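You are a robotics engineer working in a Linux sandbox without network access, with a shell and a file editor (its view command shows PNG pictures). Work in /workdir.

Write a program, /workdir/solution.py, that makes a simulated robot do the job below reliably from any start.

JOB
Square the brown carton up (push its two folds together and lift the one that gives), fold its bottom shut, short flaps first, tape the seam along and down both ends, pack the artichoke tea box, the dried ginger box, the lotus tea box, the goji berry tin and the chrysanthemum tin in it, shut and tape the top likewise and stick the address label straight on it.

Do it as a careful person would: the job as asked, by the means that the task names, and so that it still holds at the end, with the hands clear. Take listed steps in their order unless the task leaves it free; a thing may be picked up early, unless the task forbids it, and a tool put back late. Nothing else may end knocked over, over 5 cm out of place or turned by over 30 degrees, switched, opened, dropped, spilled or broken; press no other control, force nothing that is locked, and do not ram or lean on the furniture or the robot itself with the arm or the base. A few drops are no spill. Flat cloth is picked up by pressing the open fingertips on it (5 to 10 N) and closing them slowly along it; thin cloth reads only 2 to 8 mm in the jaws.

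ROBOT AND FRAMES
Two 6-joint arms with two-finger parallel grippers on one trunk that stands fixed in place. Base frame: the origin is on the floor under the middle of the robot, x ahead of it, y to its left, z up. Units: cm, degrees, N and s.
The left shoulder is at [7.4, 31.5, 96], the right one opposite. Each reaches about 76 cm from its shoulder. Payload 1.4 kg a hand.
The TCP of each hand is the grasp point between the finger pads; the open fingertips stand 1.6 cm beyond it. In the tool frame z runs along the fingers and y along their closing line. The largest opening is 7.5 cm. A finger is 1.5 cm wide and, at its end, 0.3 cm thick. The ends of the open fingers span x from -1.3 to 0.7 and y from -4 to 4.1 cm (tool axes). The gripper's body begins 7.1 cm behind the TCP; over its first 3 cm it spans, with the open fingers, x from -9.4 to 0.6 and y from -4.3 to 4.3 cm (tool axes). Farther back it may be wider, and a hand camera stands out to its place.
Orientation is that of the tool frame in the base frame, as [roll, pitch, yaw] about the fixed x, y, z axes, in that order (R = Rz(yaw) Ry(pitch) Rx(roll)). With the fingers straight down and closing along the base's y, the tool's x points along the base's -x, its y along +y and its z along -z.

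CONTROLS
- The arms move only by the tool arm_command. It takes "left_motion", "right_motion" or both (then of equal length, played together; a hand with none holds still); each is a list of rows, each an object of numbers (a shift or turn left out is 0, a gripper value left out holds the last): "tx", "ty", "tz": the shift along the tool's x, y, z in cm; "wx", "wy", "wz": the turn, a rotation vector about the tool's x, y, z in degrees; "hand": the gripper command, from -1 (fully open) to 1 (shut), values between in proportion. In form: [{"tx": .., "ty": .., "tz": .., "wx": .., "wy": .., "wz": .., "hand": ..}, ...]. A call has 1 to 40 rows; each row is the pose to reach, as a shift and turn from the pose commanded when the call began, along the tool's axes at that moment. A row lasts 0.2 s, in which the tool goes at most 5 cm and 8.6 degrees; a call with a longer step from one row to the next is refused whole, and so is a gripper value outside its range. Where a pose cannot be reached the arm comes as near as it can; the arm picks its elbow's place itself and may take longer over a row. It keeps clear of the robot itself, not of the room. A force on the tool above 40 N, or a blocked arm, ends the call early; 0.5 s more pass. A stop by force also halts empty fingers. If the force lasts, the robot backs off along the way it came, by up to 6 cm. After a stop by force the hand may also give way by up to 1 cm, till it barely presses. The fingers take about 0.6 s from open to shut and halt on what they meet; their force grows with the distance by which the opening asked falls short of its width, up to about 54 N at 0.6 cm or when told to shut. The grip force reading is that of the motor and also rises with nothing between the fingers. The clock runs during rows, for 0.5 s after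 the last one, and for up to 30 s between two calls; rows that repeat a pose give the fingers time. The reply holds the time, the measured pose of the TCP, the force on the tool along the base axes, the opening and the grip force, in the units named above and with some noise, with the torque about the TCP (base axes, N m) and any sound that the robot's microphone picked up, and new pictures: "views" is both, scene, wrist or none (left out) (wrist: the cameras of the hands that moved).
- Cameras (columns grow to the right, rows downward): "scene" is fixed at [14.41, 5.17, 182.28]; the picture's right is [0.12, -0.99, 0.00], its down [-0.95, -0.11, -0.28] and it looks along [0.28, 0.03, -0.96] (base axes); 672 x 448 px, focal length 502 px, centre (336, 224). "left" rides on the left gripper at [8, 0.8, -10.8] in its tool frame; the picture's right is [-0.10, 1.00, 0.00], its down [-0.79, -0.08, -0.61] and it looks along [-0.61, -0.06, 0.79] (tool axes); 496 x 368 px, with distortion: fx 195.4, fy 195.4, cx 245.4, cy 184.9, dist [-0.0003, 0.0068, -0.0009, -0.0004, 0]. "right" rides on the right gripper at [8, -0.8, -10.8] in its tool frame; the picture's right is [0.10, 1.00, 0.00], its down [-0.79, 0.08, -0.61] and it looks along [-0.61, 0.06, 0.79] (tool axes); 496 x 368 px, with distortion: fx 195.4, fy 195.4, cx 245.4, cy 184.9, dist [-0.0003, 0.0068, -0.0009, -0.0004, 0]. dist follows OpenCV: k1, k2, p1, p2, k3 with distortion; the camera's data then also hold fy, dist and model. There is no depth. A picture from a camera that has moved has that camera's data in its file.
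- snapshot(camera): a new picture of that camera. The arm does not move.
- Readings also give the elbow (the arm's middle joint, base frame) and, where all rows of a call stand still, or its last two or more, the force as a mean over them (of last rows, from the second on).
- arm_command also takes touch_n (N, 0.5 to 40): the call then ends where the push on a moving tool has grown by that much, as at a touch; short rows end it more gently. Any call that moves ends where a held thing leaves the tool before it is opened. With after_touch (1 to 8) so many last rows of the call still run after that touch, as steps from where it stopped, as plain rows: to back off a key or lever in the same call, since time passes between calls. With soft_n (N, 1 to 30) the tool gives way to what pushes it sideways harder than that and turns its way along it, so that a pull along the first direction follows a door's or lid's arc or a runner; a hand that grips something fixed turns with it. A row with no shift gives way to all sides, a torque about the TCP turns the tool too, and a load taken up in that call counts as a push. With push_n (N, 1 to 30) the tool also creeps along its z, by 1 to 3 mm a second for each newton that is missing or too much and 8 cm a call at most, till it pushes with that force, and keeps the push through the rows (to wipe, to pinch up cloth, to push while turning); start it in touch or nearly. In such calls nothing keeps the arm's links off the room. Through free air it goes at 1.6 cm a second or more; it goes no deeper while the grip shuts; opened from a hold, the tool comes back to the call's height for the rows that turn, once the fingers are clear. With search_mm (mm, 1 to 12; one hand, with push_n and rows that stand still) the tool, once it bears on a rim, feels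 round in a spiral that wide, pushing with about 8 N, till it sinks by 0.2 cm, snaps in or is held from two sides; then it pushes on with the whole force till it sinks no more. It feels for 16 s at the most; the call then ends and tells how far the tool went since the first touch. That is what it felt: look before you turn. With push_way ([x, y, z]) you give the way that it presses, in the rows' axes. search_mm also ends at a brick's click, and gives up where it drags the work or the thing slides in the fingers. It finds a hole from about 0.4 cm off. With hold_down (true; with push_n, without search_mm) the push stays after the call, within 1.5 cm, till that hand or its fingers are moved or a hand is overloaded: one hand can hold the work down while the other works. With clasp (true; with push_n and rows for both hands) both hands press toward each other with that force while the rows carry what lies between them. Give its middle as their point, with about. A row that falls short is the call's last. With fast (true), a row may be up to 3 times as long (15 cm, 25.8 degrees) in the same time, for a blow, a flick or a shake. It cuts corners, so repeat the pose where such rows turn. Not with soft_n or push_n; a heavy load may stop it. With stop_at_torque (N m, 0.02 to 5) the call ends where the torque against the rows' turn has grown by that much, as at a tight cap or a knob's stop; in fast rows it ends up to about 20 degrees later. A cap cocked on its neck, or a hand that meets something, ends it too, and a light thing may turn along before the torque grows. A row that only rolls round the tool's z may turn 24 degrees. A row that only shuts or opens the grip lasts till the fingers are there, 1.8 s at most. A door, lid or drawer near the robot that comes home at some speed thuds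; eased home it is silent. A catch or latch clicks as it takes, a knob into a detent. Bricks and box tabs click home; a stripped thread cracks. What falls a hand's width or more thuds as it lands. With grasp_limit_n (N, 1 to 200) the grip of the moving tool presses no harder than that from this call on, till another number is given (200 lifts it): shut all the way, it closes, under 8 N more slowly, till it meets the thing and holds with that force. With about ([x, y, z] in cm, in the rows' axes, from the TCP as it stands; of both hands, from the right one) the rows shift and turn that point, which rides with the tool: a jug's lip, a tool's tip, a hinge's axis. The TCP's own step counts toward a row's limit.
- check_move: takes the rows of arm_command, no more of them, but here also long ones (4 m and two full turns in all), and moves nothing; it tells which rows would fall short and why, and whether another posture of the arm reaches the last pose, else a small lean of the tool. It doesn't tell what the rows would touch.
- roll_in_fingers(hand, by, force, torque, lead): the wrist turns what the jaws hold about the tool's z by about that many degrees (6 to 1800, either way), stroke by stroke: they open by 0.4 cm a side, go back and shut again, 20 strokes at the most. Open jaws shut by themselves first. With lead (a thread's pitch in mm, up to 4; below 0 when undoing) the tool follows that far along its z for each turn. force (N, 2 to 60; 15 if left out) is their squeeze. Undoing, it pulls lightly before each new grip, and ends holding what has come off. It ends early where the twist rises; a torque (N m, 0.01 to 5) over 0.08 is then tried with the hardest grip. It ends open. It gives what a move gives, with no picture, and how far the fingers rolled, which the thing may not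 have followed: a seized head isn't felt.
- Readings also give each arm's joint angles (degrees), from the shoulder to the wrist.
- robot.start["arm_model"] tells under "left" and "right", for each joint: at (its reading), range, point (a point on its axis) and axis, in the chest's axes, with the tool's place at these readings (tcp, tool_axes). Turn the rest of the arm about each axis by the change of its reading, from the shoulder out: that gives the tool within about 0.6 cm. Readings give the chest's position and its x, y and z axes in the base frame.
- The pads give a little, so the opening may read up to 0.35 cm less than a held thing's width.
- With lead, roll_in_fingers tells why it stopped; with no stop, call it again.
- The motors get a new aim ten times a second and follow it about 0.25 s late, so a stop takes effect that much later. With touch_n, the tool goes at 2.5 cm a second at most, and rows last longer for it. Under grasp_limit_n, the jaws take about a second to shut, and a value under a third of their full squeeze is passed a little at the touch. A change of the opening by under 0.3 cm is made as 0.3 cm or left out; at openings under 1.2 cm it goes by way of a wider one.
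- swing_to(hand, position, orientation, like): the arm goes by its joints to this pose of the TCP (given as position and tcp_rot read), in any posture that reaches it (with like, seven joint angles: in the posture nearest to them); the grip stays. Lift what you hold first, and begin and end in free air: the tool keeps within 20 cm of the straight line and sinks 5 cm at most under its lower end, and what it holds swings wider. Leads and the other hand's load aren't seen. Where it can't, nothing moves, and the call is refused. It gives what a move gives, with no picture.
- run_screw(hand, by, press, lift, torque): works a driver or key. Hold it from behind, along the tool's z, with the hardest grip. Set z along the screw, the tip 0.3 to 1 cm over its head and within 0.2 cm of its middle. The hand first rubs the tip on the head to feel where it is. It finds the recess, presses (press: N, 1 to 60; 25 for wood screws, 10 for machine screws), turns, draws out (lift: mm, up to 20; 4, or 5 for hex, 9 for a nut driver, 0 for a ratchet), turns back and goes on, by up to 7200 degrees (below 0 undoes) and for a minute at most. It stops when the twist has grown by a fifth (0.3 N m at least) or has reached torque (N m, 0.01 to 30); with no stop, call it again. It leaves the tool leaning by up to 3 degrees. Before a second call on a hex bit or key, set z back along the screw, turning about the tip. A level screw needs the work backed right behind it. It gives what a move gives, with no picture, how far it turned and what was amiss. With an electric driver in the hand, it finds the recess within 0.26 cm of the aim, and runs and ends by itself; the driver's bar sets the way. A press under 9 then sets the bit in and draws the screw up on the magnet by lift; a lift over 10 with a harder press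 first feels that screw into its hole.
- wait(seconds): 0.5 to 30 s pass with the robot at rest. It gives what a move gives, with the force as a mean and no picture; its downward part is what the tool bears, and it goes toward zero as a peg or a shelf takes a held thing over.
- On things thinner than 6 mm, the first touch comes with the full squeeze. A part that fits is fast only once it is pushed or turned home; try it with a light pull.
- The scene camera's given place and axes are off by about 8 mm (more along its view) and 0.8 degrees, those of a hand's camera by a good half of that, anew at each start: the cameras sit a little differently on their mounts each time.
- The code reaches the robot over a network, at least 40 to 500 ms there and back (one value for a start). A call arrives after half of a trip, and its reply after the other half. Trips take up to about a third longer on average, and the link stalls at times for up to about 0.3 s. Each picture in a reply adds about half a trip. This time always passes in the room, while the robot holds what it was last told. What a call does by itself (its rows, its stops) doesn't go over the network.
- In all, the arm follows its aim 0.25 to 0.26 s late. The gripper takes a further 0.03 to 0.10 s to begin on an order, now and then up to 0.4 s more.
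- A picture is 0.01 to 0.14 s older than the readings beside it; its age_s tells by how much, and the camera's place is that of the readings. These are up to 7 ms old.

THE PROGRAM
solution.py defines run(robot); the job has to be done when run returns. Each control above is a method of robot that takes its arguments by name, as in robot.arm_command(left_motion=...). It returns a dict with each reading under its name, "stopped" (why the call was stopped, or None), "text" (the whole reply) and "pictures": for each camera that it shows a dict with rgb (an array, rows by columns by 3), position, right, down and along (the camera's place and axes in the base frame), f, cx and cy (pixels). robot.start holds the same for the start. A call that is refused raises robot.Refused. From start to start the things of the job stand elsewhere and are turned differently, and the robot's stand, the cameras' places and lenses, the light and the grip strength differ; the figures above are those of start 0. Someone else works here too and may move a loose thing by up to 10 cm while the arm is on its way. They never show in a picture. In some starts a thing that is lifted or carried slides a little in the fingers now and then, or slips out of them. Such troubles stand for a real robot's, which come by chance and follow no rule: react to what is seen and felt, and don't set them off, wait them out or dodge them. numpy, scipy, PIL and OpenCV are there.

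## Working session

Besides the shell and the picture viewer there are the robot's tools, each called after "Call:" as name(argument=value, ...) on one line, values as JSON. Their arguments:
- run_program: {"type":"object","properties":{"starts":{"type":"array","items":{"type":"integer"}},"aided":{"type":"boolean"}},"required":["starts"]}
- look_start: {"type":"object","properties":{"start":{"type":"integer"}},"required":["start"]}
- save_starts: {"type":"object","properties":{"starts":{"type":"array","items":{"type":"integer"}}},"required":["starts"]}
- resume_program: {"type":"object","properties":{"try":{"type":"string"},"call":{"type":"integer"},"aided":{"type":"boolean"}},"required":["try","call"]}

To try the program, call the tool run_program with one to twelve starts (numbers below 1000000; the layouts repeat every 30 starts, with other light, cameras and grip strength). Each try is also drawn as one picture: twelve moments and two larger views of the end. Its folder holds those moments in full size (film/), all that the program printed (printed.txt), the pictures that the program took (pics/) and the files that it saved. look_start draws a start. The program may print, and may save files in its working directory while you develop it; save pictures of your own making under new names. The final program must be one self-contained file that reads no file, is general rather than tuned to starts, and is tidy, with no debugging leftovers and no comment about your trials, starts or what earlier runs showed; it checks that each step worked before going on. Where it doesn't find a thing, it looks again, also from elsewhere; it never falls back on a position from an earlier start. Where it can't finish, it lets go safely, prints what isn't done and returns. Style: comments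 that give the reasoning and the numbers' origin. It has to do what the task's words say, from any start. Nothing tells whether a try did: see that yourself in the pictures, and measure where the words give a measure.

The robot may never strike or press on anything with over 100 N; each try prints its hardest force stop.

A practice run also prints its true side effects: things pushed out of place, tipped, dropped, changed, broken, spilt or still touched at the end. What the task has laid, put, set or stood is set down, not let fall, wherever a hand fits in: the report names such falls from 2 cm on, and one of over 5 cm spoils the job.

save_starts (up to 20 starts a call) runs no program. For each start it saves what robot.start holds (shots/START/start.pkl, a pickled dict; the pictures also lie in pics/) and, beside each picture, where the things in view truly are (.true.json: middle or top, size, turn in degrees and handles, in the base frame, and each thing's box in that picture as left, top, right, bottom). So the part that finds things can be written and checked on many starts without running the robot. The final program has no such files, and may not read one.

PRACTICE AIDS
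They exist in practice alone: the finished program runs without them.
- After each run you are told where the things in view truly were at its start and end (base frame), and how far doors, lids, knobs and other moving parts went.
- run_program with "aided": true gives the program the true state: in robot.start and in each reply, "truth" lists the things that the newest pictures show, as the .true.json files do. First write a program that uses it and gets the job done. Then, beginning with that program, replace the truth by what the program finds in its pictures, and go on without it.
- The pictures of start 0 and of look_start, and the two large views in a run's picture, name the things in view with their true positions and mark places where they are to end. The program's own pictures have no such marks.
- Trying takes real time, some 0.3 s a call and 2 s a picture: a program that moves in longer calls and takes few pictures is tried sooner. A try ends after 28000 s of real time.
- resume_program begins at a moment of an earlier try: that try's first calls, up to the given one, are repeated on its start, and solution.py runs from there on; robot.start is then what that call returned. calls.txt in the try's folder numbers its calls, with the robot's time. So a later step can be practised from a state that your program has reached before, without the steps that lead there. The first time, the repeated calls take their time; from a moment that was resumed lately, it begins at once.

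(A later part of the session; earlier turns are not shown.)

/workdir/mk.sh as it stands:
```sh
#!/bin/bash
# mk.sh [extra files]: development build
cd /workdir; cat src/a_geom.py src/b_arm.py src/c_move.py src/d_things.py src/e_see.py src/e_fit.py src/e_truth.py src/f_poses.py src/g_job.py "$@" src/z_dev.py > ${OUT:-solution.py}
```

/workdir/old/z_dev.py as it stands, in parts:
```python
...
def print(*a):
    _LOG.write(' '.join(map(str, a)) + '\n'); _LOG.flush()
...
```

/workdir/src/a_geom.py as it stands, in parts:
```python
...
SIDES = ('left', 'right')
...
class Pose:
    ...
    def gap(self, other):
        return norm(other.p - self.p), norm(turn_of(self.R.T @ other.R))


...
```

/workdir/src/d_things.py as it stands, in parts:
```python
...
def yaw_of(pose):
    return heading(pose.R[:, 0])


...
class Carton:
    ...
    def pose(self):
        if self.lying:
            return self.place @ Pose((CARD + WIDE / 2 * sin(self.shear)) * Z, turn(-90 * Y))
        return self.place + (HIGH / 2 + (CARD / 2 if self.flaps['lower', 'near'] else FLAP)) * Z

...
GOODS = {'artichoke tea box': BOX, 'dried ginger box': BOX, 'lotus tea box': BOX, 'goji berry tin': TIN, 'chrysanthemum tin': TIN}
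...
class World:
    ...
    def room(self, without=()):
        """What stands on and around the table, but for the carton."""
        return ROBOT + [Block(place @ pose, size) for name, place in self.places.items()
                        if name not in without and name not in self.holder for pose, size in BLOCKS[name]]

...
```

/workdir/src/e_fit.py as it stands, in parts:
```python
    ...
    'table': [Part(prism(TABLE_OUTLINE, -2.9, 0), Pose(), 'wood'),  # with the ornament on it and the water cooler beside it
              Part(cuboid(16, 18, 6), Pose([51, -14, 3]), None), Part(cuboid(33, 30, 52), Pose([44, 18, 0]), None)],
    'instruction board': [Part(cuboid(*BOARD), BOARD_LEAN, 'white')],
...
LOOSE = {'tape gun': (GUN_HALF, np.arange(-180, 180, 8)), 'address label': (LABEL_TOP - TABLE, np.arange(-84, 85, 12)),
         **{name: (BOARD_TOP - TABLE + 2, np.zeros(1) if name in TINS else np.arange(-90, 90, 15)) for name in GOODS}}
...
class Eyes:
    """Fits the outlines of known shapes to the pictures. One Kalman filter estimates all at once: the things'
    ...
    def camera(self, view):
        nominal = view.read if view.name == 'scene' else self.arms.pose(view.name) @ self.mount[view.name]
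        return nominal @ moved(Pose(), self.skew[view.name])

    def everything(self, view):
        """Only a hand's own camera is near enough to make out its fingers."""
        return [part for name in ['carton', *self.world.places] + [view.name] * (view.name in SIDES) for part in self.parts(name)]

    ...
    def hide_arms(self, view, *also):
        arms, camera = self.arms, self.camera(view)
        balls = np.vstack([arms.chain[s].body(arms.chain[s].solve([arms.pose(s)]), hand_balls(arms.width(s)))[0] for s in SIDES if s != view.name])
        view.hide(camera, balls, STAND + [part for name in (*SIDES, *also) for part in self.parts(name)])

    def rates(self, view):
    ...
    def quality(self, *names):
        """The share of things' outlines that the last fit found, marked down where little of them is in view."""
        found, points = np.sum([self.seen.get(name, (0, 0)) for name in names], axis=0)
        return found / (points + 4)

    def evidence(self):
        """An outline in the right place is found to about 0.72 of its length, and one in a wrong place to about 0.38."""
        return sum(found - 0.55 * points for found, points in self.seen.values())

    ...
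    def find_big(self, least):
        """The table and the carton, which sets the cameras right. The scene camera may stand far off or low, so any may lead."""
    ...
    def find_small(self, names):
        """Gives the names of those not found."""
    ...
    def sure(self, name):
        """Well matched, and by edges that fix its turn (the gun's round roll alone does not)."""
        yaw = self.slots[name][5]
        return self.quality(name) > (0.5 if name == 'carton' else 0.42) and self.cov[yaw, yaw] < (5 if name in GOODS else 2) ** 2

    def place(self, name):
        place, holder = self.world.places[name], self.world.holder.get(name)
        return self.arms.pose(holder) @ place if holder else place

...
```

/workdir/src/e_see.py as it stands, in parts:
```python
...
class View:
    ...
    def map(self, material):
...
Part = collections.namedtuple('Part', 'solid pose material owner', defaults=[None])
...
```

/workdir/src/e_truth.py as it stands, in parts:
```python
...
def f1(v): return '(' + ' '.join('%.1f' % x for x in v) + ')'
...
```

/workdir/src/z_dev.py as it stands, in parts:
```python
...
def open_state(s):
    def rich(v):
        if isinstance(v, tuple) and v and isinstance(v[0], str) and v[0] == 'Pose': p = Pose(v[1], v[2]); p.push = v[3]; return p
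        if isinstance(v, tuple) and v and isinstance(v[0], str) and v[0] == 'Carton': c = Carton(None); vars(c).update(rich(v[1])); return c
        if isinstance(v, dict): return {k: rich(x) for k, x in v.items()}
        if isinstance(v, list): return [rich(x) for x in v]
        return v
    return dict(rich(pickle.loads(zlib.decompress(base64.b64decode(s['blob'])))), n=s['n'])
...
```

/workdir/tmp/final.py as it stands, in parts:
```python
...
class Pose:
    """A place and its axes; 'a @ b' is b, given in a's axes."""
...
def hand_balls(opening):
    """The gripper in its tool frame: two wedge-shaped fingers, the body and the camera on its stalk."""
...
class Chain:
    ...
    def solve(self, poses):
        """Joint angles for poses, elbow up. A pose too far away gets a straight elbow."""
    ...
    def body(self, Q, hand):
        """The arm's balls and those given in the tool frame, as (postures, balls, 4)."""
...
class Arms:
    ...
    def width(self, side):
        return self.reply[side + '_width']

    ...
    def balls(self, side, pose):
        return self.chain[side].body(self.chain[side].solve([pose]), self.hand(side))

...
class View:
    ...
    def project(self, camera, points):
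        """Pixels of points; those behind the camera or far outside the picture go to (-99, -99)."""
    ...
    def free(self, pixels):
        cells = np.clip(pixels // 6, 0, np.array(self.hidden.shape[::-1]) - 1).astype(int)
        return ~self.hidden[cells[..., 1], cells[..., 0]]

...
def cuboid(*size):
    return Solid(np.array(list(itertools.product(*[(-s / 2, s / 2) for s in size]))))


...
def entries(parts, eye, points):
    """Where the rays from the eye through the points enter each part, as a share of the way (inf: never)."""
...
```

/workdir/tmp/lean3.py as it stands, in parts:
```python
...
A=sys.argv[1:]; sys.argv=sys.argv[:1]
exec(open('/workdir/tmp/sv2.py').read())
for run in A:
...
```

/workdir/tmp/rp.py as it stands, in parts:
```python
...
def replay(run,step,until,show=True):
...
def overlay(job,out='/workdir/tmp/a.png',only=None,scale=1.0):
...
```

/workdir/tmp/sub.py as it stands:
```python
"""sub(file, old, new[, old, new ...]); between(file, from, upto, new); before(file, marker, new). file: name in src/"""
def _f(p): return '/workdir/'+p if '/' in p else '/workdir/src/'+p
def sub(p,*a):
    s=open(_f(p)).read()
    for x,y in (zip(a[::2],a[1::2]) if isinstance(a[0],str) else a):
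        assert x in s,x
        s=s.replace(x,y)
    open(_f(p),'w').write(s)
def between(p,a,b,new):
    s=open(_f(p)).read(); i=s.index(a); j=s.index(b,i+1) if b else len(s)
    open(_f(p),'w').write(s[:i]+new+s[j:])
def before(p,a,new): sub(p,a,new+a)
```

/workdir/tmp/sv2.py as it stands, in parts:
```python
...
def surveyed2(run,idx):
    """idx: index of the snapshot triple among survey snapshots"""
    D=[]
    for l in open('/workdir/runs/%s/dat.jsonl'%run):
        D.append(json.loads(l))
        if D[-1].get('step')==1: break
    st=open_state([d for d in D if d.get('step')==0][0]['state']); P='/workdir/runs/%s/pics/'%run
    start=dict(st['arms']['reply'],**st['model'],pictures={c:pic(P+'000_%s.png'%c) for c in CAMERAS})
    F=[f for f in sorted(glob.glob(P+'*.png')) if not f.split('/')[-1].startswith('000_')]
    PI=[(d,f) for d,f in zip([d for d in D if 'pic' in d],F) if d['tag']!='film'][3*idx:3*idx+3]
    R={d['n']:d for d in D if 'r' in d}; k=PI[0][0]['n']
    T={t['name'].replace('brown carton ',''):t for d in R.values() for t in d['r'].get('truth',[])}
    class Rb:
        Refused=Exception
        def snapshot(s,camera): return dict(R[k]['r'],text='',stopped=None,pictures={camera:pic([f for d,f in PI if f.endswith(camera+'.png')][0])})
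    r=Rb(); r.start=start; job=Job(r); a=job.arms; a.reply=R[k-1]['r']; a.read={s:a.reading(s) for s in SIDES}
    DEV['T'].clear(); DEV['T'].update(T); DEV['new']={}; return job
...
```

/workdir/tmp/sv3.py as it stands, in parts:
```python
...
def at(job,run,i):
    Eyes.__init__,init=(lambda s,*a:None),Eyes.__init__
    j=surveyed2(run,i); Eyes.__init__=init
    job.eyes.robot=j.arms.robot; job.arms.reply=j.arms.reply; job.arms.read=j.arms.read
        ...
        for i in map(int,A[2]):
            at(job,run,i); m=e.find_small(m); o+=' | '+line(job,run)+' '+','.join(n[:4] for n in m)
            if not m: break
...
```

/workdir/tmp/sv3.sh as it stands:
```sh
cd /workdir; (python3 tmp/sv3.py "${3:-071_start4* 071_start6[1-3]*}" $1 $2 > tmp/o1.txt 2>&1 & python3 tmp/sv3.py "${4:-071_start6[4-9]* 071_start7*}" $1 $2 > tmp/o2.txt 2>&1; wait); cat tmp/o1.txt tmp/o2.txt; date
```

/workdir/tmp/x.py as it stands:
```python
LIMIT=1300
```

```bash
cd /workdir; cat tmp/rp.py | cut -c1-240; cat src/e_see.py | sed -n 1,190p
```

```text
"""replay: exec this after sol.py; job=replay(run,step,until) runs the job's code on the recorded replies until call number `until` is asked for"""
import glob,cv2
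class Done(Exception): pass
class Replay:
    class Refused(Exception): pass
    def __init__(s,run,n,until):
        D=dat(run); s.R={d['n']:d for d in D if 'r' in d}; s.n=n; s.until=until
        F=[f for f in sorted(glob.glob('/workdir/runs/%s/pics/*.png'%run)) if not f.split('/')[-1].startswith('000_')]
        s.P={d['n']:f for d,f in zip([d for d in D if 'pic' in d],F)}
    def pic(s,n):
        c=json.load(open(s.P[n][:-4]+'.json')); c=dict(c.get('camera',c)); c['rgb']=cv2.imread(s.P[n])[...,::-1].copy(); return c
    def __getattr__(s,control):
        def call(**k):
            if s.n+1>=s.until: raise Done()
            s.n+=1; d=s.R[s.n]
            while d['control']!=control or control=='snapshot' and not s.P[s.n].endswith(k['camera']+'.png'):
                if control=='snapshot' and d['control']!='snapshot': print('replay: out of step at',s.n)
                if d['control']!='snapshot' and control!='snapshot': break
                s.n+=1; d=s.R[s.n]
            DEV['n']=s.n-1
            r=dict(d['r'],text='\n'.join(d['extra'])); r.setdefault('stopped',None)
            if control=='snapshot': r['pictures']={k['camera']:s.pic(s.n)}
            return r
        return call
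def replay(run,step,until,show=True):
    st=state(run,step); job=resumed_job(Replay(run,st['n'],until),st); S._LOG.seek(0); S._LOG.truncate()
    try:
        for name,f in job.steps()[step:]:
            job.attempt(f); job.arms.wait(.5)
    except Done: pass
    except Trouble as e: print('gave up',e)
    if show: print(open('log.txt').read())
    return job
def overlay(job,out='/workdir/tmp/a.png',only=None,scale=1.0):
    e=job.eyes; T=[]
    for v in e.views:
        im=np.clip(v.rgb-6,0,255).astype(np.uint8)[...,::-1].copy(); parts=e.everything(v); o=Outline(v,e.camera(v),parts); off,st=o.match(v,4)
        for p,k,s_,of in zip(o.pixels,o.part,st,off):
            if only is None or parts[k].owner in only: cv2.circle(im,tuple(int(x) for x in p.round()),1,(0,255,0) if (s_*np.exp(-(of/2.5)**2)).max()>.2 else (255,0,255),-1)
        T.append(cv2.resize(im,(int(im.shape[1]*448/im.shape[0]),448)))
    cv2.imwrite(out,cv2.resize(np.hstack(T),None,fx=scale,fy=scale,interpolation=cv2.INTER_AREA))


# ---------------------------------------------------------------- pictures

# Colours are points (log red/green, log green/blue) after white balance. Glare and print draw a colour toward grey
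# and shade deepens it, so each is a sector of that plane: its direction, half its width, and its least strength.
WOOD = vec(0.30, 0.37)
COLOURS = dict(green=(131, 26, 0.15), pink=(-15, 12, 0.2), red=(16, 11, 0.45), yellow=(82, 6, 0.85), orange=(63, 6.5, 0.85))


def soft(v):
    """A smooth step from 0 to 1 about v = 0."""
    return 0.5 + 0.5 * np.tanh(v)


class View:
    """One picture with, for each material, how much each pixel looks like it."""

    def __init__(self, name, picture, cast=(0, 0)):
        self.read = Pose(picture['position'], nearest_rotation(np.column_stack([picture[k] for k in ('right', 'down', 'along')])))
        self.f, self.centre = picture['f'], vec(picture['cx'], picture['cy'])
        self.dist = picture.get('dist', np.zeros(5))
        self.rgb = cv2.GaussianBlur(picture['rgb'].astype(np.float32), (0, 0), 0.7) + 6
        log = np.log(cv2.GaussianBlur(self.rgb, (0, 0), 0.8))
        self.light = log.mean(2) - np.percentile(log.mean(2), 97)
        self.chroma = log[..., :2] - log[..., 1:]
        self.name, self.cast, self.maps = name, cast, {}
        self.hidden = np.zeros((math.ceil(log.shape[0] / 6), math.ceil(log.shape[1] / 6)), bool)  # by the arms, in cells of 6 pixels

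    def project(self, camera, points):
        """Pixels of points; those behind the camera or far outside the picture go to (-99, -99)."""
        local = camera.inv() @ points
        ahead = local[..., 2:] > 0.55 * np.linalg.norm(local[..., :2], axis=-1, keepdims=True) + 0.5
        flat = local[..., :2] / np.where(ahead, local[..., 2:], 1e3)
        r2 = (flat ** 2).sum(-1, keepdims=True)
        k1, k2, p1, p2, k3 = self.dist
        flat = flat * (1 + r2 * (k1 + r2 * (k2 + r2 * k3)) + 2 * flat @ [[p2], [p1]]) + r2 * vec(p2, p1)
        return np.where(ahead, flat * self.f + self.centre, -99)

    def inside(self, pixels, margin=3):
        return ((pixels > margin) & (pixels < vec(*self.light.shape[::-1]) - 1 - margin)).all(-1)

    def hide(self, camera, balls, parts):
        rows, columns = np.indices(self.hidden.shape) * 6 + 2.5
        flat = (np.c_[columns.ravel(), rows.ravel()] - self.centre) / self.f
        points = camera @ np.c_[flat * (1 - self.dist[1] * (flat ** 2).sum(1, keepdims=True) ** 2), np.ones(len(flat))]
        hidden = behind_balls(balls, camera.p, points) | np.isfinite(entries(parts, camera.p, points).min(1))
        self.hidden = cv2.dilate(hidden.reshape(self.hidden.shape).astype(np.uint8), np.ones((3, 3))) > 0

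    def free(self, pixels):
        cells = np.clip(pixels // 6, 0, np.array(self.hidden.shape[::-1]) - 1).astype(int)
        return ~self.hidden[cells[..., 1], cells[..., 0]]

    def colour_cast(self):
        """From the table, which is most of the brown in front of the robot, and the least yellow of it."""
        pixels = self.project(self.read, np.array([[(x, y, TABLE) for x in range(32, 80)] for y in range(-40, 40)]))
        chroma = sample(self.chroma, pixels)[self.inside(pixels) & (sample(self.light, pixels) > -2)]
        chroma = chroma[np.linalg.norm(chroma - WOOD, axis=1) < 0.2]
        yellowness = chroma[:, 1] - chroma[:, 0]
        return np.median(chroma[yellowness <= np.percentile(yellowness, 70)], 0) - WOOD

    def map(self, material):
        if material not in self.maps:
            chroma, lit = self.chroma - self.cast, soft((self.light + 2.5) / 0.25)
            if material in ('card', 'wood'):
                yellower = cv2.GaussianBlur(chroma[..., 1] - chroma[..., 0], (0, 0), 1) - (WOOD[1] - WOOD[0])
                like = soft((0.13 - abs(yellower - 0.04)) / 0.03) * soft((chroma.sum(2) - 0.38) / 0.06) * lit
                if material == 'card':  # it is yellower than the table by 0.07, but less so in the light that the table throws back
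                    like = np.maximum(like * (0.45 + 0.55 * soft((yellower - 0.03) / 0.025)), self.map('orange'))  # or it is taped
            elif material == 'white':
                like = soft((0.19 - np.linalg.norm(chroma, axis=2)) / 0.05) * soft((self.light + 0.55) / 0.2)
            elif material in ('dark', 'finger'):
                like = np.maximum(soft((0.42 - np.linalg.norm(chroma, axis=2)) / 0.12) * soft((-0.9 - self.light) / 0.3), 1 - lit)
            else:
                hue, half, least = COLOURS[material]
                strength, off = np.linalg.norm(chroma, axis=2), abs(wrap(np.degrees(np.arctan2(chroma[..., 1], chroma[..., 0])) - hue))
                like = soft((0.05 + strength * np.radians(half - off)) / 0.04) * soft((strength - least + 0.5 * np.minimum(self.light + 1.3, 0)) / 0.08)
            self.maps[material] = like.astype(np.float32)
        return self.maps[material]


def sample(image, pixels):
    """The picture's values at a table of pixels."""
    if not pixels.size:
        return np.zeros(pixels.shape[:2] + image.shape[2:])
    return cv2.remap(image, pixels.astype(np.float32), None, cv2.INTER_LINEAR, borderMode=cv2.BORDER_REPLICATE)


class Solid:
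    """A convex body in its own axes: the planes of its faces, and its edges with the faces that meet in them."""

    def __init__(self, corners):
        hull = ConvexHull(corners)
        self.planes = np.unique(hull.equations.round(4) + 0.0, axis=0)
        pairs = [(i, k, j) for i, around in enumerate(hull.neighbors) for k, j in enumerate(around)
                 if i < j and hull.equations[i, :3] @ hull.equations[j, :3] < 0.9999]
        self.ends = hull.points[[np.delete(hull.simplices[i], k) for i, k, _ in pairs]]
        self.faces = hull.equations[[[i, j] for i, _, j in pairs]]


@functools.lru_cache(None)
def cuboid(*size):
    return Solid(np.array(list(itertools.product(*[(-s / 2, s / 2) for s in size]))))


def prism(outline, low, high):
    return Solid(np.array([(x, y, z) for x, y in outline for z in (low, high)]))


def cylinder(radius, low, high):
    return prism([(1.006 * radius * cos(a), 1.006 * radius * sin(a)) for a in range(0, 360, 15)], low, high)


# A solid at a pose. One without a material only hides what lies behind it.
Part = collections.namedtuple('Part', 'solid pose material owner', defaults=[None])


def entries(parts, eye, points):
    """Where the rays from the eye through the points enter each part, as a share of the way (inf: never)."""
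    normals = np.vstack([part.solid.planes[:, :3] @ part.pose.R.T for part in parts])
    heights = np.concatenate([part.solid.planes @ np.r_[part.pose.inv() @ eye, 1] for part in parts])
    first = np.cumsum([0] + [len(part.solid.planes) for part in parts[:-1]])
    rates = (points - eye) @ normals.T + 1e-12
    shares = -heights / rates
    enter = np.maximum.reduceat(np.where(rates < 0, shares, -np.inf), first, 1)
    leave = np.minimum.reduceat(np.where(rates > 0, shares, np.inf), first, 1)
    return np.where((enter < leave) & (enter > 0), enter, np.inf)


def behind_balls(balls, eye, points):
    rays, centres = points - eye, balls[:, :3] - eye
    along = rays / np.linalg.norm(rays, axis=1, keepdims=True) @ centres.T
    return (((centres ** 2).sum(1) - along ** 2 < balls[:, 3] ** 2) & (along > 0)).any(1)


class Outline:
    """Points on the parts' visible contours in one view, about every 6 pixels."""

    def __init__(self, view, camera, parts, everywhere=False):
        eye, rows = camera.p, []
        for k, part in enumerate(parts):
            facing = part.solid.faces @ np.r_[part.pose.inv() @ eye, 1] > 0
            contour = (facing[:, 0] != facing[:, 1]) & bool(part.material)
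            ends = part.pose @ part.solid.ends[contour]
            rows.append(np.c_[ends.reshape(-1, 6), part.solid.faces[contour, :, :3].sum(1) @ part.pose.R.T, np.full(len(ends), k)])
        rows = np.vstack(rows)
        counts = np.ceil(np.linalg.norm(rows[:, 3:6] - rows[:, :3], axis=1) / 0.35).astype(int)
        shares = np.concatenate([(np.arange(n) + 0.5) / n for n in counts])[:, None]
        rows = np.repeat(rows, counts, 0)
        points = rows[:, :3] + shares * (rows[:, 3:6] - rows[:, :3])
        pixels = view.project(camera, points)
        steps = np.linalg.norm(view.project(camera, points + (rows[:, 3:6] - rows[:, :3]) / np.repeat(counts, counts)[:, None]) - pixels, axis=1)
        keep = view.inside(pixels) & (np.diff(np.cumsum(np.minimum(steps, 6)) // 6, prepend=0) > 0)
        rows, points, pixels = rows[keep], points[keep], pixels[keep]
        outward = np.cross(rows[:, 3:6] - rows[:, :3], points - eye)
        outward *= (np.sign((outward * rows[:, 6:9]).sum(1)) / np.linalg.norm(outward, axis=1))[:, None]
        normals = (outward @ camera.R)[:, :2]
        scale = view.f / (camera.inv() @ points)[:, 2] / np.linalg.norm(normals, axis=1)  # pixels per cm
        own = rows[:, 9].astype(int)
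        behind = entries(parts, eye, points + outward * (2.5 / scale)[:, None])
        keep = (behind.min(1) > 1 - 0.6 / np.linalg.norm(points - eye, axis=1)) & (entries(parts, eye, points + 0.02 * outward).min(1) > 0.995)
        materials = np.array([str(part.material) for part in parts])
        inner = np.isfinite(behind.min(1)) & (materials[behind.argmin(1)] == materials[own])  # the same material lies behind
        keep &= np.where(materials[own] == 'finger', ~inner, view.free(pixels) | everywhere)
        self.part, self.points, self.pixels, self.outward, self.scale = own[keep], points[keep], pixels[keep], outward[keep], scale[keep]
        self.normals = (normals / np.linalg.norm(normals, axis=1, keepdims=True))[keep]
        self.material, self.inner = materials[self.part], inner[keep]

    def match(self, view, reach):
        """The four best edges in the picture across each point: their offsets in pixels, and strengths from 0 to 1."""
        steps = np.arange(-reach - 4, reach + 5)
        lines = self.pixels[:, None] + steps[:, None] * self.normals[:, None]
        aside = 1.5 * self.normals[:, None, ::-1] * [1, -1]
        colour = sum(sample(view.rgb, lines + k * aside) for k in (-1, 0, 1))
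        change = (colour[:, 5:-3] - colour[:, 3:-5]) / (colour[:, 5:-3] + colour[:, 3:-5] + 60)
        contrast = np.sqrt(change.mean(2) ** 2 + 12 * change.var(2))
        slope = np.linalg.norm(colour[:, 5:-3] - colour[:, 3:-5], axis=2) * np.sqrt(contrast / (abs(change.mean(2)) + 0.3 * contrast + 1e-6))
        like = np.zeros(lines.shape[:2])
        for material in set(self.material):
            like[self.material == material] = sample(view.map(material), lines[self.material == material])
        within, beyond = (like[:, :-8] + like[:, 1:-7] + like[:, 2:-6]) / 3, (like[:, 6:-2] + like[:, 7:-1] + like[:, 8:]) / 3
        strength = contrast ** 2 / (contrast ** 2 + 0.04 ** 2) * np.where(self.inner[:, None], 0.6 * np.maximum(within, beyond), within * (1 - 0.8 * beyond))
        before, here, after = slope[:, :-2], slope[:, 1:-1], slope[:, 2:]
        free = view.inside(lines[:, 5:-5], 1) & (view.free(lines[:, 5:-5]) | (self.material == 'finger')[:, None])
        strength = strength[:, 1:-1] * ((here >= before) & (here > after) & free)
        offsets = steps[5:-5] + 0.5 * (before - after) / np.minimum(before + after - 2 * here, -1e-6)
        best = np.argsort(-strength, 1)[:, :4]
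        return np.clip(np.take_along_axis(offsets, best, 1), -reach, reach), np.take_along_axis(strength, best, 1)
```

```bash
cd /workdir; cat > tmp/c628.py <<'P'
import sys
sys.argv=sys.argv[:1]
exec(open('/workdir/tmp/sv2.py').read())
def dat(run): return [json.loads(l) for l in open('/workdir/runs/%s/dat.jsonl'%run)]
def state(run,step): return open_state([d for d in dat(run) if d.get('step')==step][0]['state'])
job=replay('072_start628',11,339); overlay(job,'/workdir/tmp/a.png')
v=job.eyes.views[1]; a=cv2.imread('/workdir/tmp/a.png')[:,672:]; g=cv2.resize((255*v.map('green')).astype(np.uint8),a.shape[1::-1])
cv2.imwrite('/workdir/tmp/a.png',cv2.resize(np.hstack([a,np.dstack([g]*3)]),None,fx=1.4,fy=1.4))
P
python3 tmp/c628.py
```

```text
grasp artichoke tea box [  0 -10] ease 1.8
338  see artich q0.48/45 2/3 (67.8 29.3 76.8 59.5) D(-2.8 2.2 -0.0 30.5)
```

View /workdir/tmp/a.png

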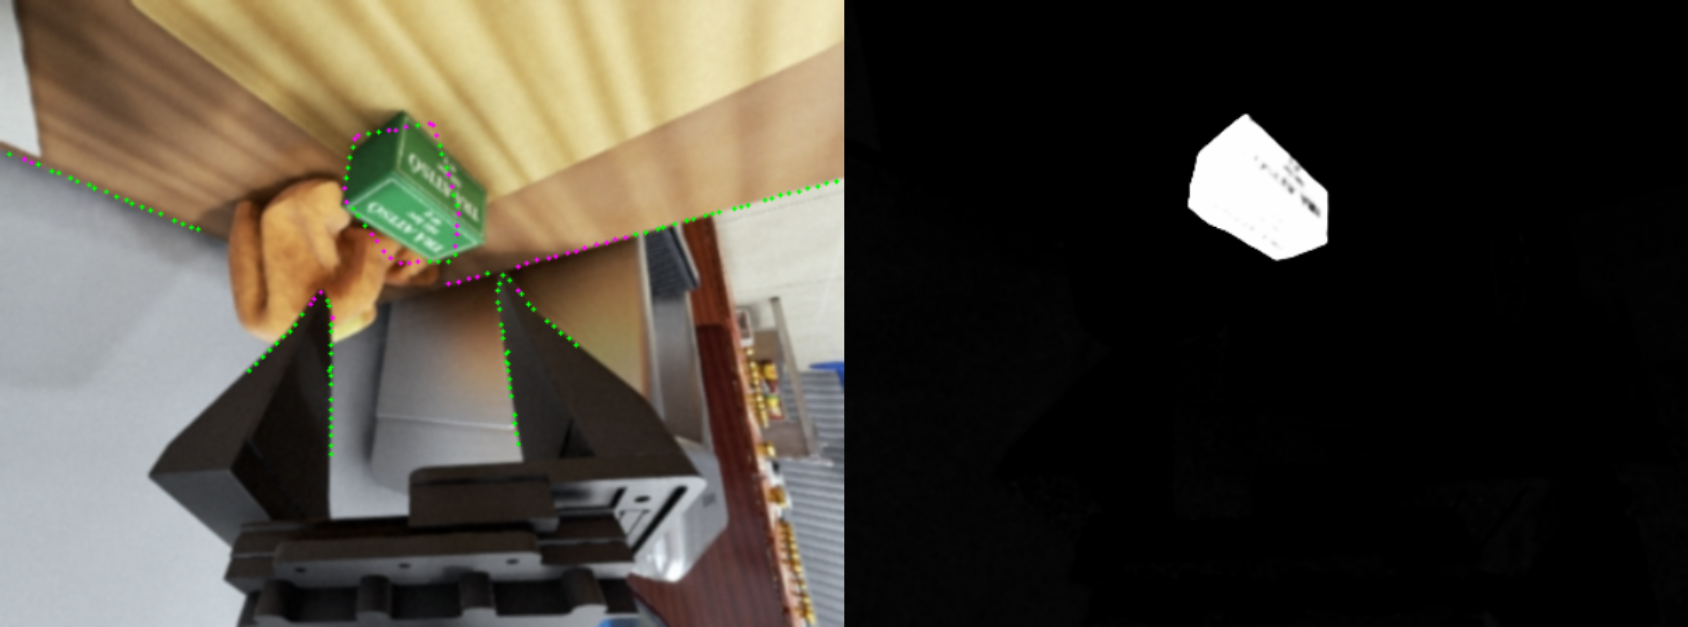

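```bash
cd /workdir; cat > tmp/c628.py <<'P'
import sys
sys.argv=sys.argv[:1]
exec(open('/workdir/tmp/sv2.py').read())
def dat(run): return [json.loads(l) for l in open('/workdir/runs/%s/dat.jsonl'%run)]
def state(run,step): return open_state([d for d in dat(run) if d.get('step')==step][0]['state'])
o=Eyes.search; N='artichoke tea box'
def search(s,views,name,shifts,changes):
    p0=s.place(name); o(s,views,name,shifts,changes); p=s.place(name); print('search',len(shifts),f1([*p0.p,yaw_of(p0)]),f1([*p.p,yaw_of(p)]))
    if len(shifts)!=49: print((shifts+p0.p)[:,:2].round(0).tolist())
Eyes.search=search
f=Eyes.fit_all
def fit_all(s,*a):
    f(s,*a); p=s.place(N); print('fit',f1([*p.p,yaw_of(p)]),s.quality(N),s.evidence())
Eyes.fit_all=fit_all
job=replay('072_start628',11,339); print(job.world.places['table'].p,yaw_of(job.world.places['table']))
v=job.eyes.views[1]; cv2.imwrite('/workdir/tmp/a.png',cv2.resize(v.hidden.astype(np.uint8)*255,None,fx=6,fy=6))
P
python3 tmp/c628.py
```

```text
fit (66.9 28.6 76.8 50.0) 0.3372990277872754 38.239549418923076
fit (67.2 28.9 76.8 51.8) 0.3904953796808649 40.54930612337459
search 34 (66.8 28.9 76.8 49.2) (69.5 30.0 76.8 49.2)
[[67.0, 29.0], [63.0, 25.0], [63.0, 26.0], [63.0, 27.0], [64.0, 25.0], [64.0, 26.0], [64.0, 27.0], [65.0, 25.0], [65.0, 26.0], [65.0, 27.0], [66.0, 25.0], [66.0, 26.0], [66.0, 27.0], [67.0, 25.0], [67.0, 26.0], [67.0, 27.0], [67.0, 28.0], [68.0, 25.0], [68.0, 26.0], [68.0, 27.0], [68.0, 28.0], [68.0, 29.0], [69.0, 25.0], [69.0, 26.0], [69.0, 27.0], [69.0, 28.0], [69.0, 29.0], [69.0, 30.0], [70.0, 26.0], [70.0, 27.0], [70.0, 28.0], [70.0, 29.0], [70.0, 30.0], [71.0, 31.0]]
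search 49 (69.5 30.0 76.8 49.2) (69.0 30.5 76.8 52.2)
fit (67.8 29.3 76.8 59.5) 0.4784517857743012 46.52748474701697
grasp artichoke tea box [  0 -10] ease 1.8
338  see artich q0.48/45 2/3 (67.8 29.3 76.8 59.5) D(-2.8 2.2 -0.0 30.5)

[32.20436616 46.6906379  74.        ] -2.548732505621979
```

```bash
cd /workdir; cat >> tmp/c628.py <<'P'
e=job.eyes; cam=e.camera(v); P=np.array([[66.5,29.5,76.8],[65,29,76.8]]); print(cam.p)
oth=[p for p in e.everything(v) if p.owner not in (N,'label feeder','carton') and p.material!='wood']
E=entries(oth,cam.p,P)
for k,p in enumerate(oth):
    if np.isfinite(E[:,k]).any(): print(p.owner,p.material,p.pose.p,E[:,k])
print(v.free(v.project(cam,P)),[ (b.half,b.gap(np.c_[P,[2,2]][:,None])) for b in job.world.room(without=(N,)) if b.gap(np.c_[P,[2,2]][:,None]).min()<3])
P
python3 tmp/c628.py | tail -5
```

```text
[32.20436616 46.6906379  74.        ] -2.548732505621979
[53.18499326 18.4138767  89.70386087]
table None [76.96128349 62.71619097 74.        ] [2.59836427 2.73089379]
[ True  True] []
```

```bash
cd /workdir; python3 - <<'P'
import sys; sys.path.insert(0,'/workdir/tmp')
from sub import *
sub('e_fit.py',"Part(cuboid(33, 30, 52), Pose([44, 18, 0]), None)","Part(cuboid(33, 30, 26), Pose([44, 18, 12]), None)",
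"self.cov[yaw, yaw] < (5 if name in GOODS else 2) ** 2","self.cov[yaw, yaw] < (5 if name in GOODS else 3) ** 2")
P
./mk.sh tmp/x.py; python3 - <<'P'
s=open('/workdir/tmp/c628.py').read().split("e=job.eyes; cam=")[0].replace("    if len(shifts)!=49: print((shifts+p0.p)[:,:2].round(0).tolist())\n","")
open('/workdir/tmp/c628.py','w').write(s)
P
python3 tmp/c628.py; bash tmp/sv3.sh 4012 012
```

```text
fit (66.9 28.6 76.8 50.0) 0.3372990277872754 38.23954941892307
fit (67.2 28.9 76.8 51.8) 0.3904953796808649 40.54930612337459
search 125 (66.8 28.9 76.8 49.2) (67.5 31.1 76.8 79.2)
search 49 (67.5 31.1 76.8 79.2) (67.5 31.1 76.8 82.2)
fit (66.7 29.3 76.8 86.3) 0.8903789725759045 66.72287014119642
grasp artichoke tea box [  0 -10] ease 1.8
338  see artich q0.89/49 2/3 (66.7 29.3 76.8 86.3) D(-1.7 2.2 -0.0 3.7)

[32.20567122 46.69591386 74.        ] -2.5487541476713798
498   | 0.74 0.76 d0.3/1 b0.1/0 | 0.67 0.74 d0.5/1 b0.1/0   7s
613   | 0.81 0.86 d0.6/0 b0.3/-0 | 0.83 0.82 d0.4/0 b0.1/0   7s
625   | 0.83 0.77 d1.0/0 b0.4/0 | 0.78 0.79 d0.9/1 b0.3/0   5s
628   | 0.85 0.77 d0.3/0 b0.3/0 | 0.70 0.69 d0.7/2 b0.3/1   7s
632   | 0.83 0.77 d0.1/0 b0.2/-0 | 0.83 0.77 d0.9/2 b0.2/-0   4s
633   | 0.79 0.80 d0.3/0 b0.2/-0 | 0.77 0.73 d0.4/0 b0.1/0   4s
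667   | 0.85 0.77 d0.3/0 b0.1/-0 | 0.84 0.74 d0.6/0 b0.1/-0   5s
672   | 0.81 0.75 d0.8/1 b0.2/-0 | 0.67 0.71 d1.1/1 b0.2/-0   8s
676   | 0.88 0.77 d0.6/0 b1.2/-2 | 0.70 0.72 d0.9/0 b1.1/-1 addr | 0.73 0.57 d0.9/0 b1.0/-1  address (1.1 -9.9 39.1) 6s
682   | 0.75 0.76 d0.2/0 b0.1/-0 | 0.78 0.76 d0.7/0 b0.1/0   5s
696   | 0.77 0.76 d0.6/1 b0.2/0 | 0.82 0.75 d0.6/0 b0.2/-0   9s
727   | 0.80 0.78 d0.1/0 b0.2/0 | 0.84 0.73 d0.7/0 b0.1/0   4s
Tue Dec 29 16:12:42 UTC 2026
```

```bash
cd /workdir; cat > tmp/c676.py <<'P'
import sys
sys.argv=['x','none','0','0']
exec(open('/workdir/tmp/sv3.py').read())
run='071_start676'; job=surveyed2(run,4); e=job.eyes; e.find_big(.58); m=LOOSE
for i in (0,1):
    at(job,run,i); m=e.find_small(m); y=e.slots['address label'][5]; print(m,e.seen.get('address label'),e.quality('address label'),e.cov[y,y]**.5,e.place('address label').p,e.seen.get('label feeder'))
    overlay(job,'/workdir/tmp/a%d.png'%i)
cv2.imwrite('/workdir/tmp/a.png',np.vstack([cv2.imread('/workdir/tmp/a%d.png'%i) for i in (0,1)]))
P
python3 tmp/c676.py
```

```text
['address label'] (np.float64(2.272340044695375), np.float64(16.0)) 0.11361700223476875 4.468528449046237 [88.59705981 33.04978762 81.5       ] (np.float64(0.6089735350939176), np.float64(16.0))
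[] (np.float64(13.743610408394584), np.float64(19.0)) 0.5975482786258515 2.1594191563555185 [ 56.59638587 -11.58764604  81.5       ] (np.float64(6.095802013100162), np.float64(20.0))
```

View /workdir/tmp/a.png

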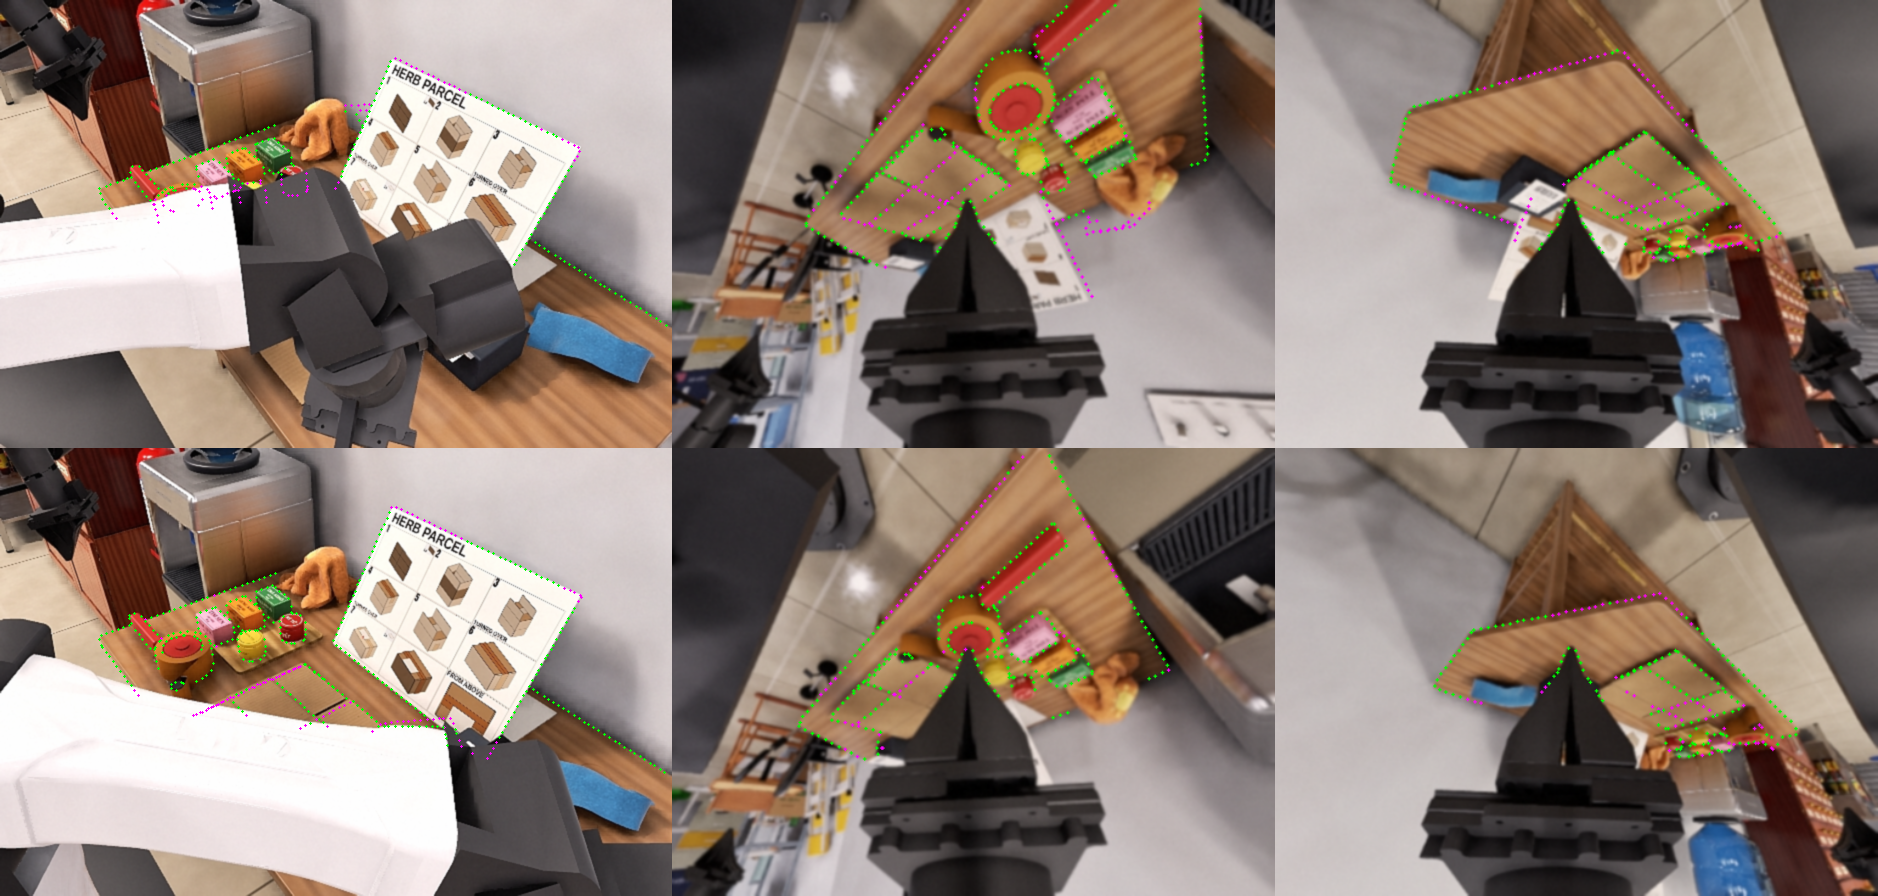

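```bash
cd /workdir; python3 - <<'P'
import sys; sys.path.insert(0,'/workdir/tmp')
from sub import *
sub('e_fit.py','''        balls = np.vstack([arms.chain[s].body(arms.chain[s].solve([arms.pose(s)]), hand_balls(arms.width(s)))[0] for s in SIDES if s != view.name])
''','''        balls = np.vstack([arms.chain[s].body(arms.chain[s].solve([arms.pose(s)]), hand_balls(arms.width(s)))[0] for s in SIDES if s != view.name])
        balls[balls[:, 3] > 3.5, 3] += 1  # the links' edges stand out of their balls
''')
sub('tmp/sv3.py',"+','.join(n[:4] for n in m)","+'L%.2f F%.2f '%(e.quality('address label'),e.quality('label feeder'))+','.join(n[:4] for n in m)")
P
./mk.sh tmp/x.py; bash tmp/sv3.sh 4012 012;  bash tmp/sv3.sh 0 0 '062_*' '063_*'
```

```text
498   | 0.73 0.76 d0.3/1 b0.1/0 | 0.66 0.74 d0.5/1 b0.1/0 L0.87 F0.82   7s
613   | 0.80 0.86 d0.7/0 b0.3/-0 | 0.83 0.82 d0.4/0 b0.1/0 L0.85 F0.85   6s
625   | 0.83 0.74 d1.1/0 b0.4/-0 | 0.79 0.73 d1.2/1 b0.3/0 L0.88 F0.86   5s
628   | 0.85 0.77 d0.3/0 b0.3/0 | 0.70 0.69 d0.7/2 b0.3/1 L0.77 F0.63   7s
632   | 0.83 0.77 d0.1/0 b0.2/-0 | 0.84 0.77 d0.9/2 b0.2/-0 L0.88 F0.78   4s
633   | 0.79 0.80 d0.3/0 b0.2/-0 | 0.77 0.73 d0.4/0 b0.1/0 L0.83 F0.74   4s
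667   | 0.85 0.77 d0.3/0 b0.1/-0 | 0.87 0.74 d0.6/0 b0.1/-0 L0.93 F0.91   4s
672   | 0.81 0.75 d0.8/1 b0.2/-0 | 0.67 0.71 d1.1/1 b0.2/-0 L0.76 F0.65   7s
676   | 0.87 0.78 d0.6/0 b1.2/-1 | 0.70 0.72 d0.9/0 b1.0/-1 L0.78 F0.58   4s
682   | 0.75 0.76 d0.2/0 b0.1/-0 | 0.78 0.76 d0.7/0 b0.1/0 L0.87 F0.65   4s
696   | 0.77 0.76 d0.5/1 b0.2/0 | 0.73 0.77 d0.7/1 b0.3/-0 L0.85 F0.85   9s
727   | 0.80 0.78 d0.1/0 b0.2/0 | 0.82 0.73 d0.6/0 b0.1/0 L0.92 F0.90  tape gu (-16.9 -12.4 55.1) 4s
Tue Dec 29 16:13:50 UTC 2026
104   | 0.76 0.74 d0.5/0 b0.5/-3 | 0.78 0.75 d0.4/0 b0.5/-3 L0.91 F0.86   6s
189   | 0.77 0.81 d1.1/0 b1.5/-1 | 0.80 0.81 d1.1/0 b1.5/-1 L0.88 F0.83   5s
423   | 0.89 0.77 d0.5/0 b0.0/-0 | 0.92 0.79 d0.4/0 b0.0/-0 L0.90 F0.85   4s
451   | 0.86 0.83 d0.5/0 b1.4/-7 | 0.90 0.83 d0.4/0 b1.4/-7 L0.91 F0.78   4s
452   | 0.89 0.73 d0.3/1 b0.1/0 | 0.93 0.75 d0.2/1 b0.1/0 L0.91 F0.83   4s
455   | 0.88 0.78 d1.1/0 b3.1/2 | 0.91 0.78 d1.0/0 b3.1/2 L0.90 F0.88   4s
457   | 0.87 0.80 d0.2/0 b0.0/0 | 0.92 0.81 d0.2/0 b0.0/0 L0.93 F0.91   4s
458   | 0.74 0.69 d0.6/0 b1.0/-0 | 0.77 0.74 d0.5/0 b0.9/0 L0.90 F0.74   9s
460   | 0.77 0.76 d1.1/1 b0.8/-0 | 0.79 0.77 d1.1/1 b0.8/-0 L0.88 F0.76   6s
462   | BIG 0.57 0.71 d1.4/0 b1.3/2 8s
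464   | 0.77 0.78 d0.7/0 b0.6/-3 | 0.79 0.79 d0.6/0 b0.6/-3 L0.87 F0.88   5s
_78   | 0.74 0.78 d1.2/0 b0.0/-0 | 0.77 0.78 d1.1/0 b0.1/-0 L0.89 F0.75   6s
468   | 0.74 0.76 d0.9/0 b0.1/0 | 0.76 0.76 d0.9/0 b0.1/0 L0.90 F0.84   6s
480   | 0.78 0.74 d1.1/0 b1.1/-1 | 0.80 0.74 d1.1/0 b1.1/-1 L0.86 F0.86   5s
492   | 0.79 0.72 d1.1/0 b0.1/-0 | 0.81 0.73 d1.1/0 b0.0/-0 L0.90 F0.84   10s
493   | 0.86 0.78 d0.9/0 b0.1/0 | 0.89 0.79 d0.8/0 b0.1/0 L0.91 F0.89   4s
494   | 0.79 0.81 d0.5/0 b0.5/-3 | 0.81 0.82 d0.4/0 b0.5/-3 L0.91 F0.89   5s
496   | 0.77 0.77 d1.4/0 b0.1/-0 | 0.78 0.78 d1.3/0 b0.1/-0 L0.90 F0.87   5s
498   | 0.62 0.61 d0.4/3 b0.1/0 | 0.66 0.63 d0.4/3 b0.1/0 L0.87 F0.83   10s
499   | 0.72 0.79 d0.7/0 b0.8/0 | 0.73 0.79 d0.7/0 b0.8/0 L0.89 F0.84   5s
508   | 0.78 0.76 d0.8/1 b0.1/-0 | 0.80 0.79 d0.9/1 b0.1/0 L0.89 F0.87   5s
509   | 0.78 0.77 d1.0/0 b0.9/-0 | 0.80 0.78 d1.0/0 b0.8/-0 L0.90 F0.78   5s
528   | 0.79 0.79 d1.1/0 b0.0/-0 | 0.81 0.79 d1.0/0 b0.0/-0 L0.90 F0.84   6s
_78   | 0.74 0.78 d1.2/0 b0.0/0 | 0.76 0.79 d1.1/0 b0.1/0 L0.90 F0.77   6s
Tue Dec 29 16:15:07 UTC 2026
```

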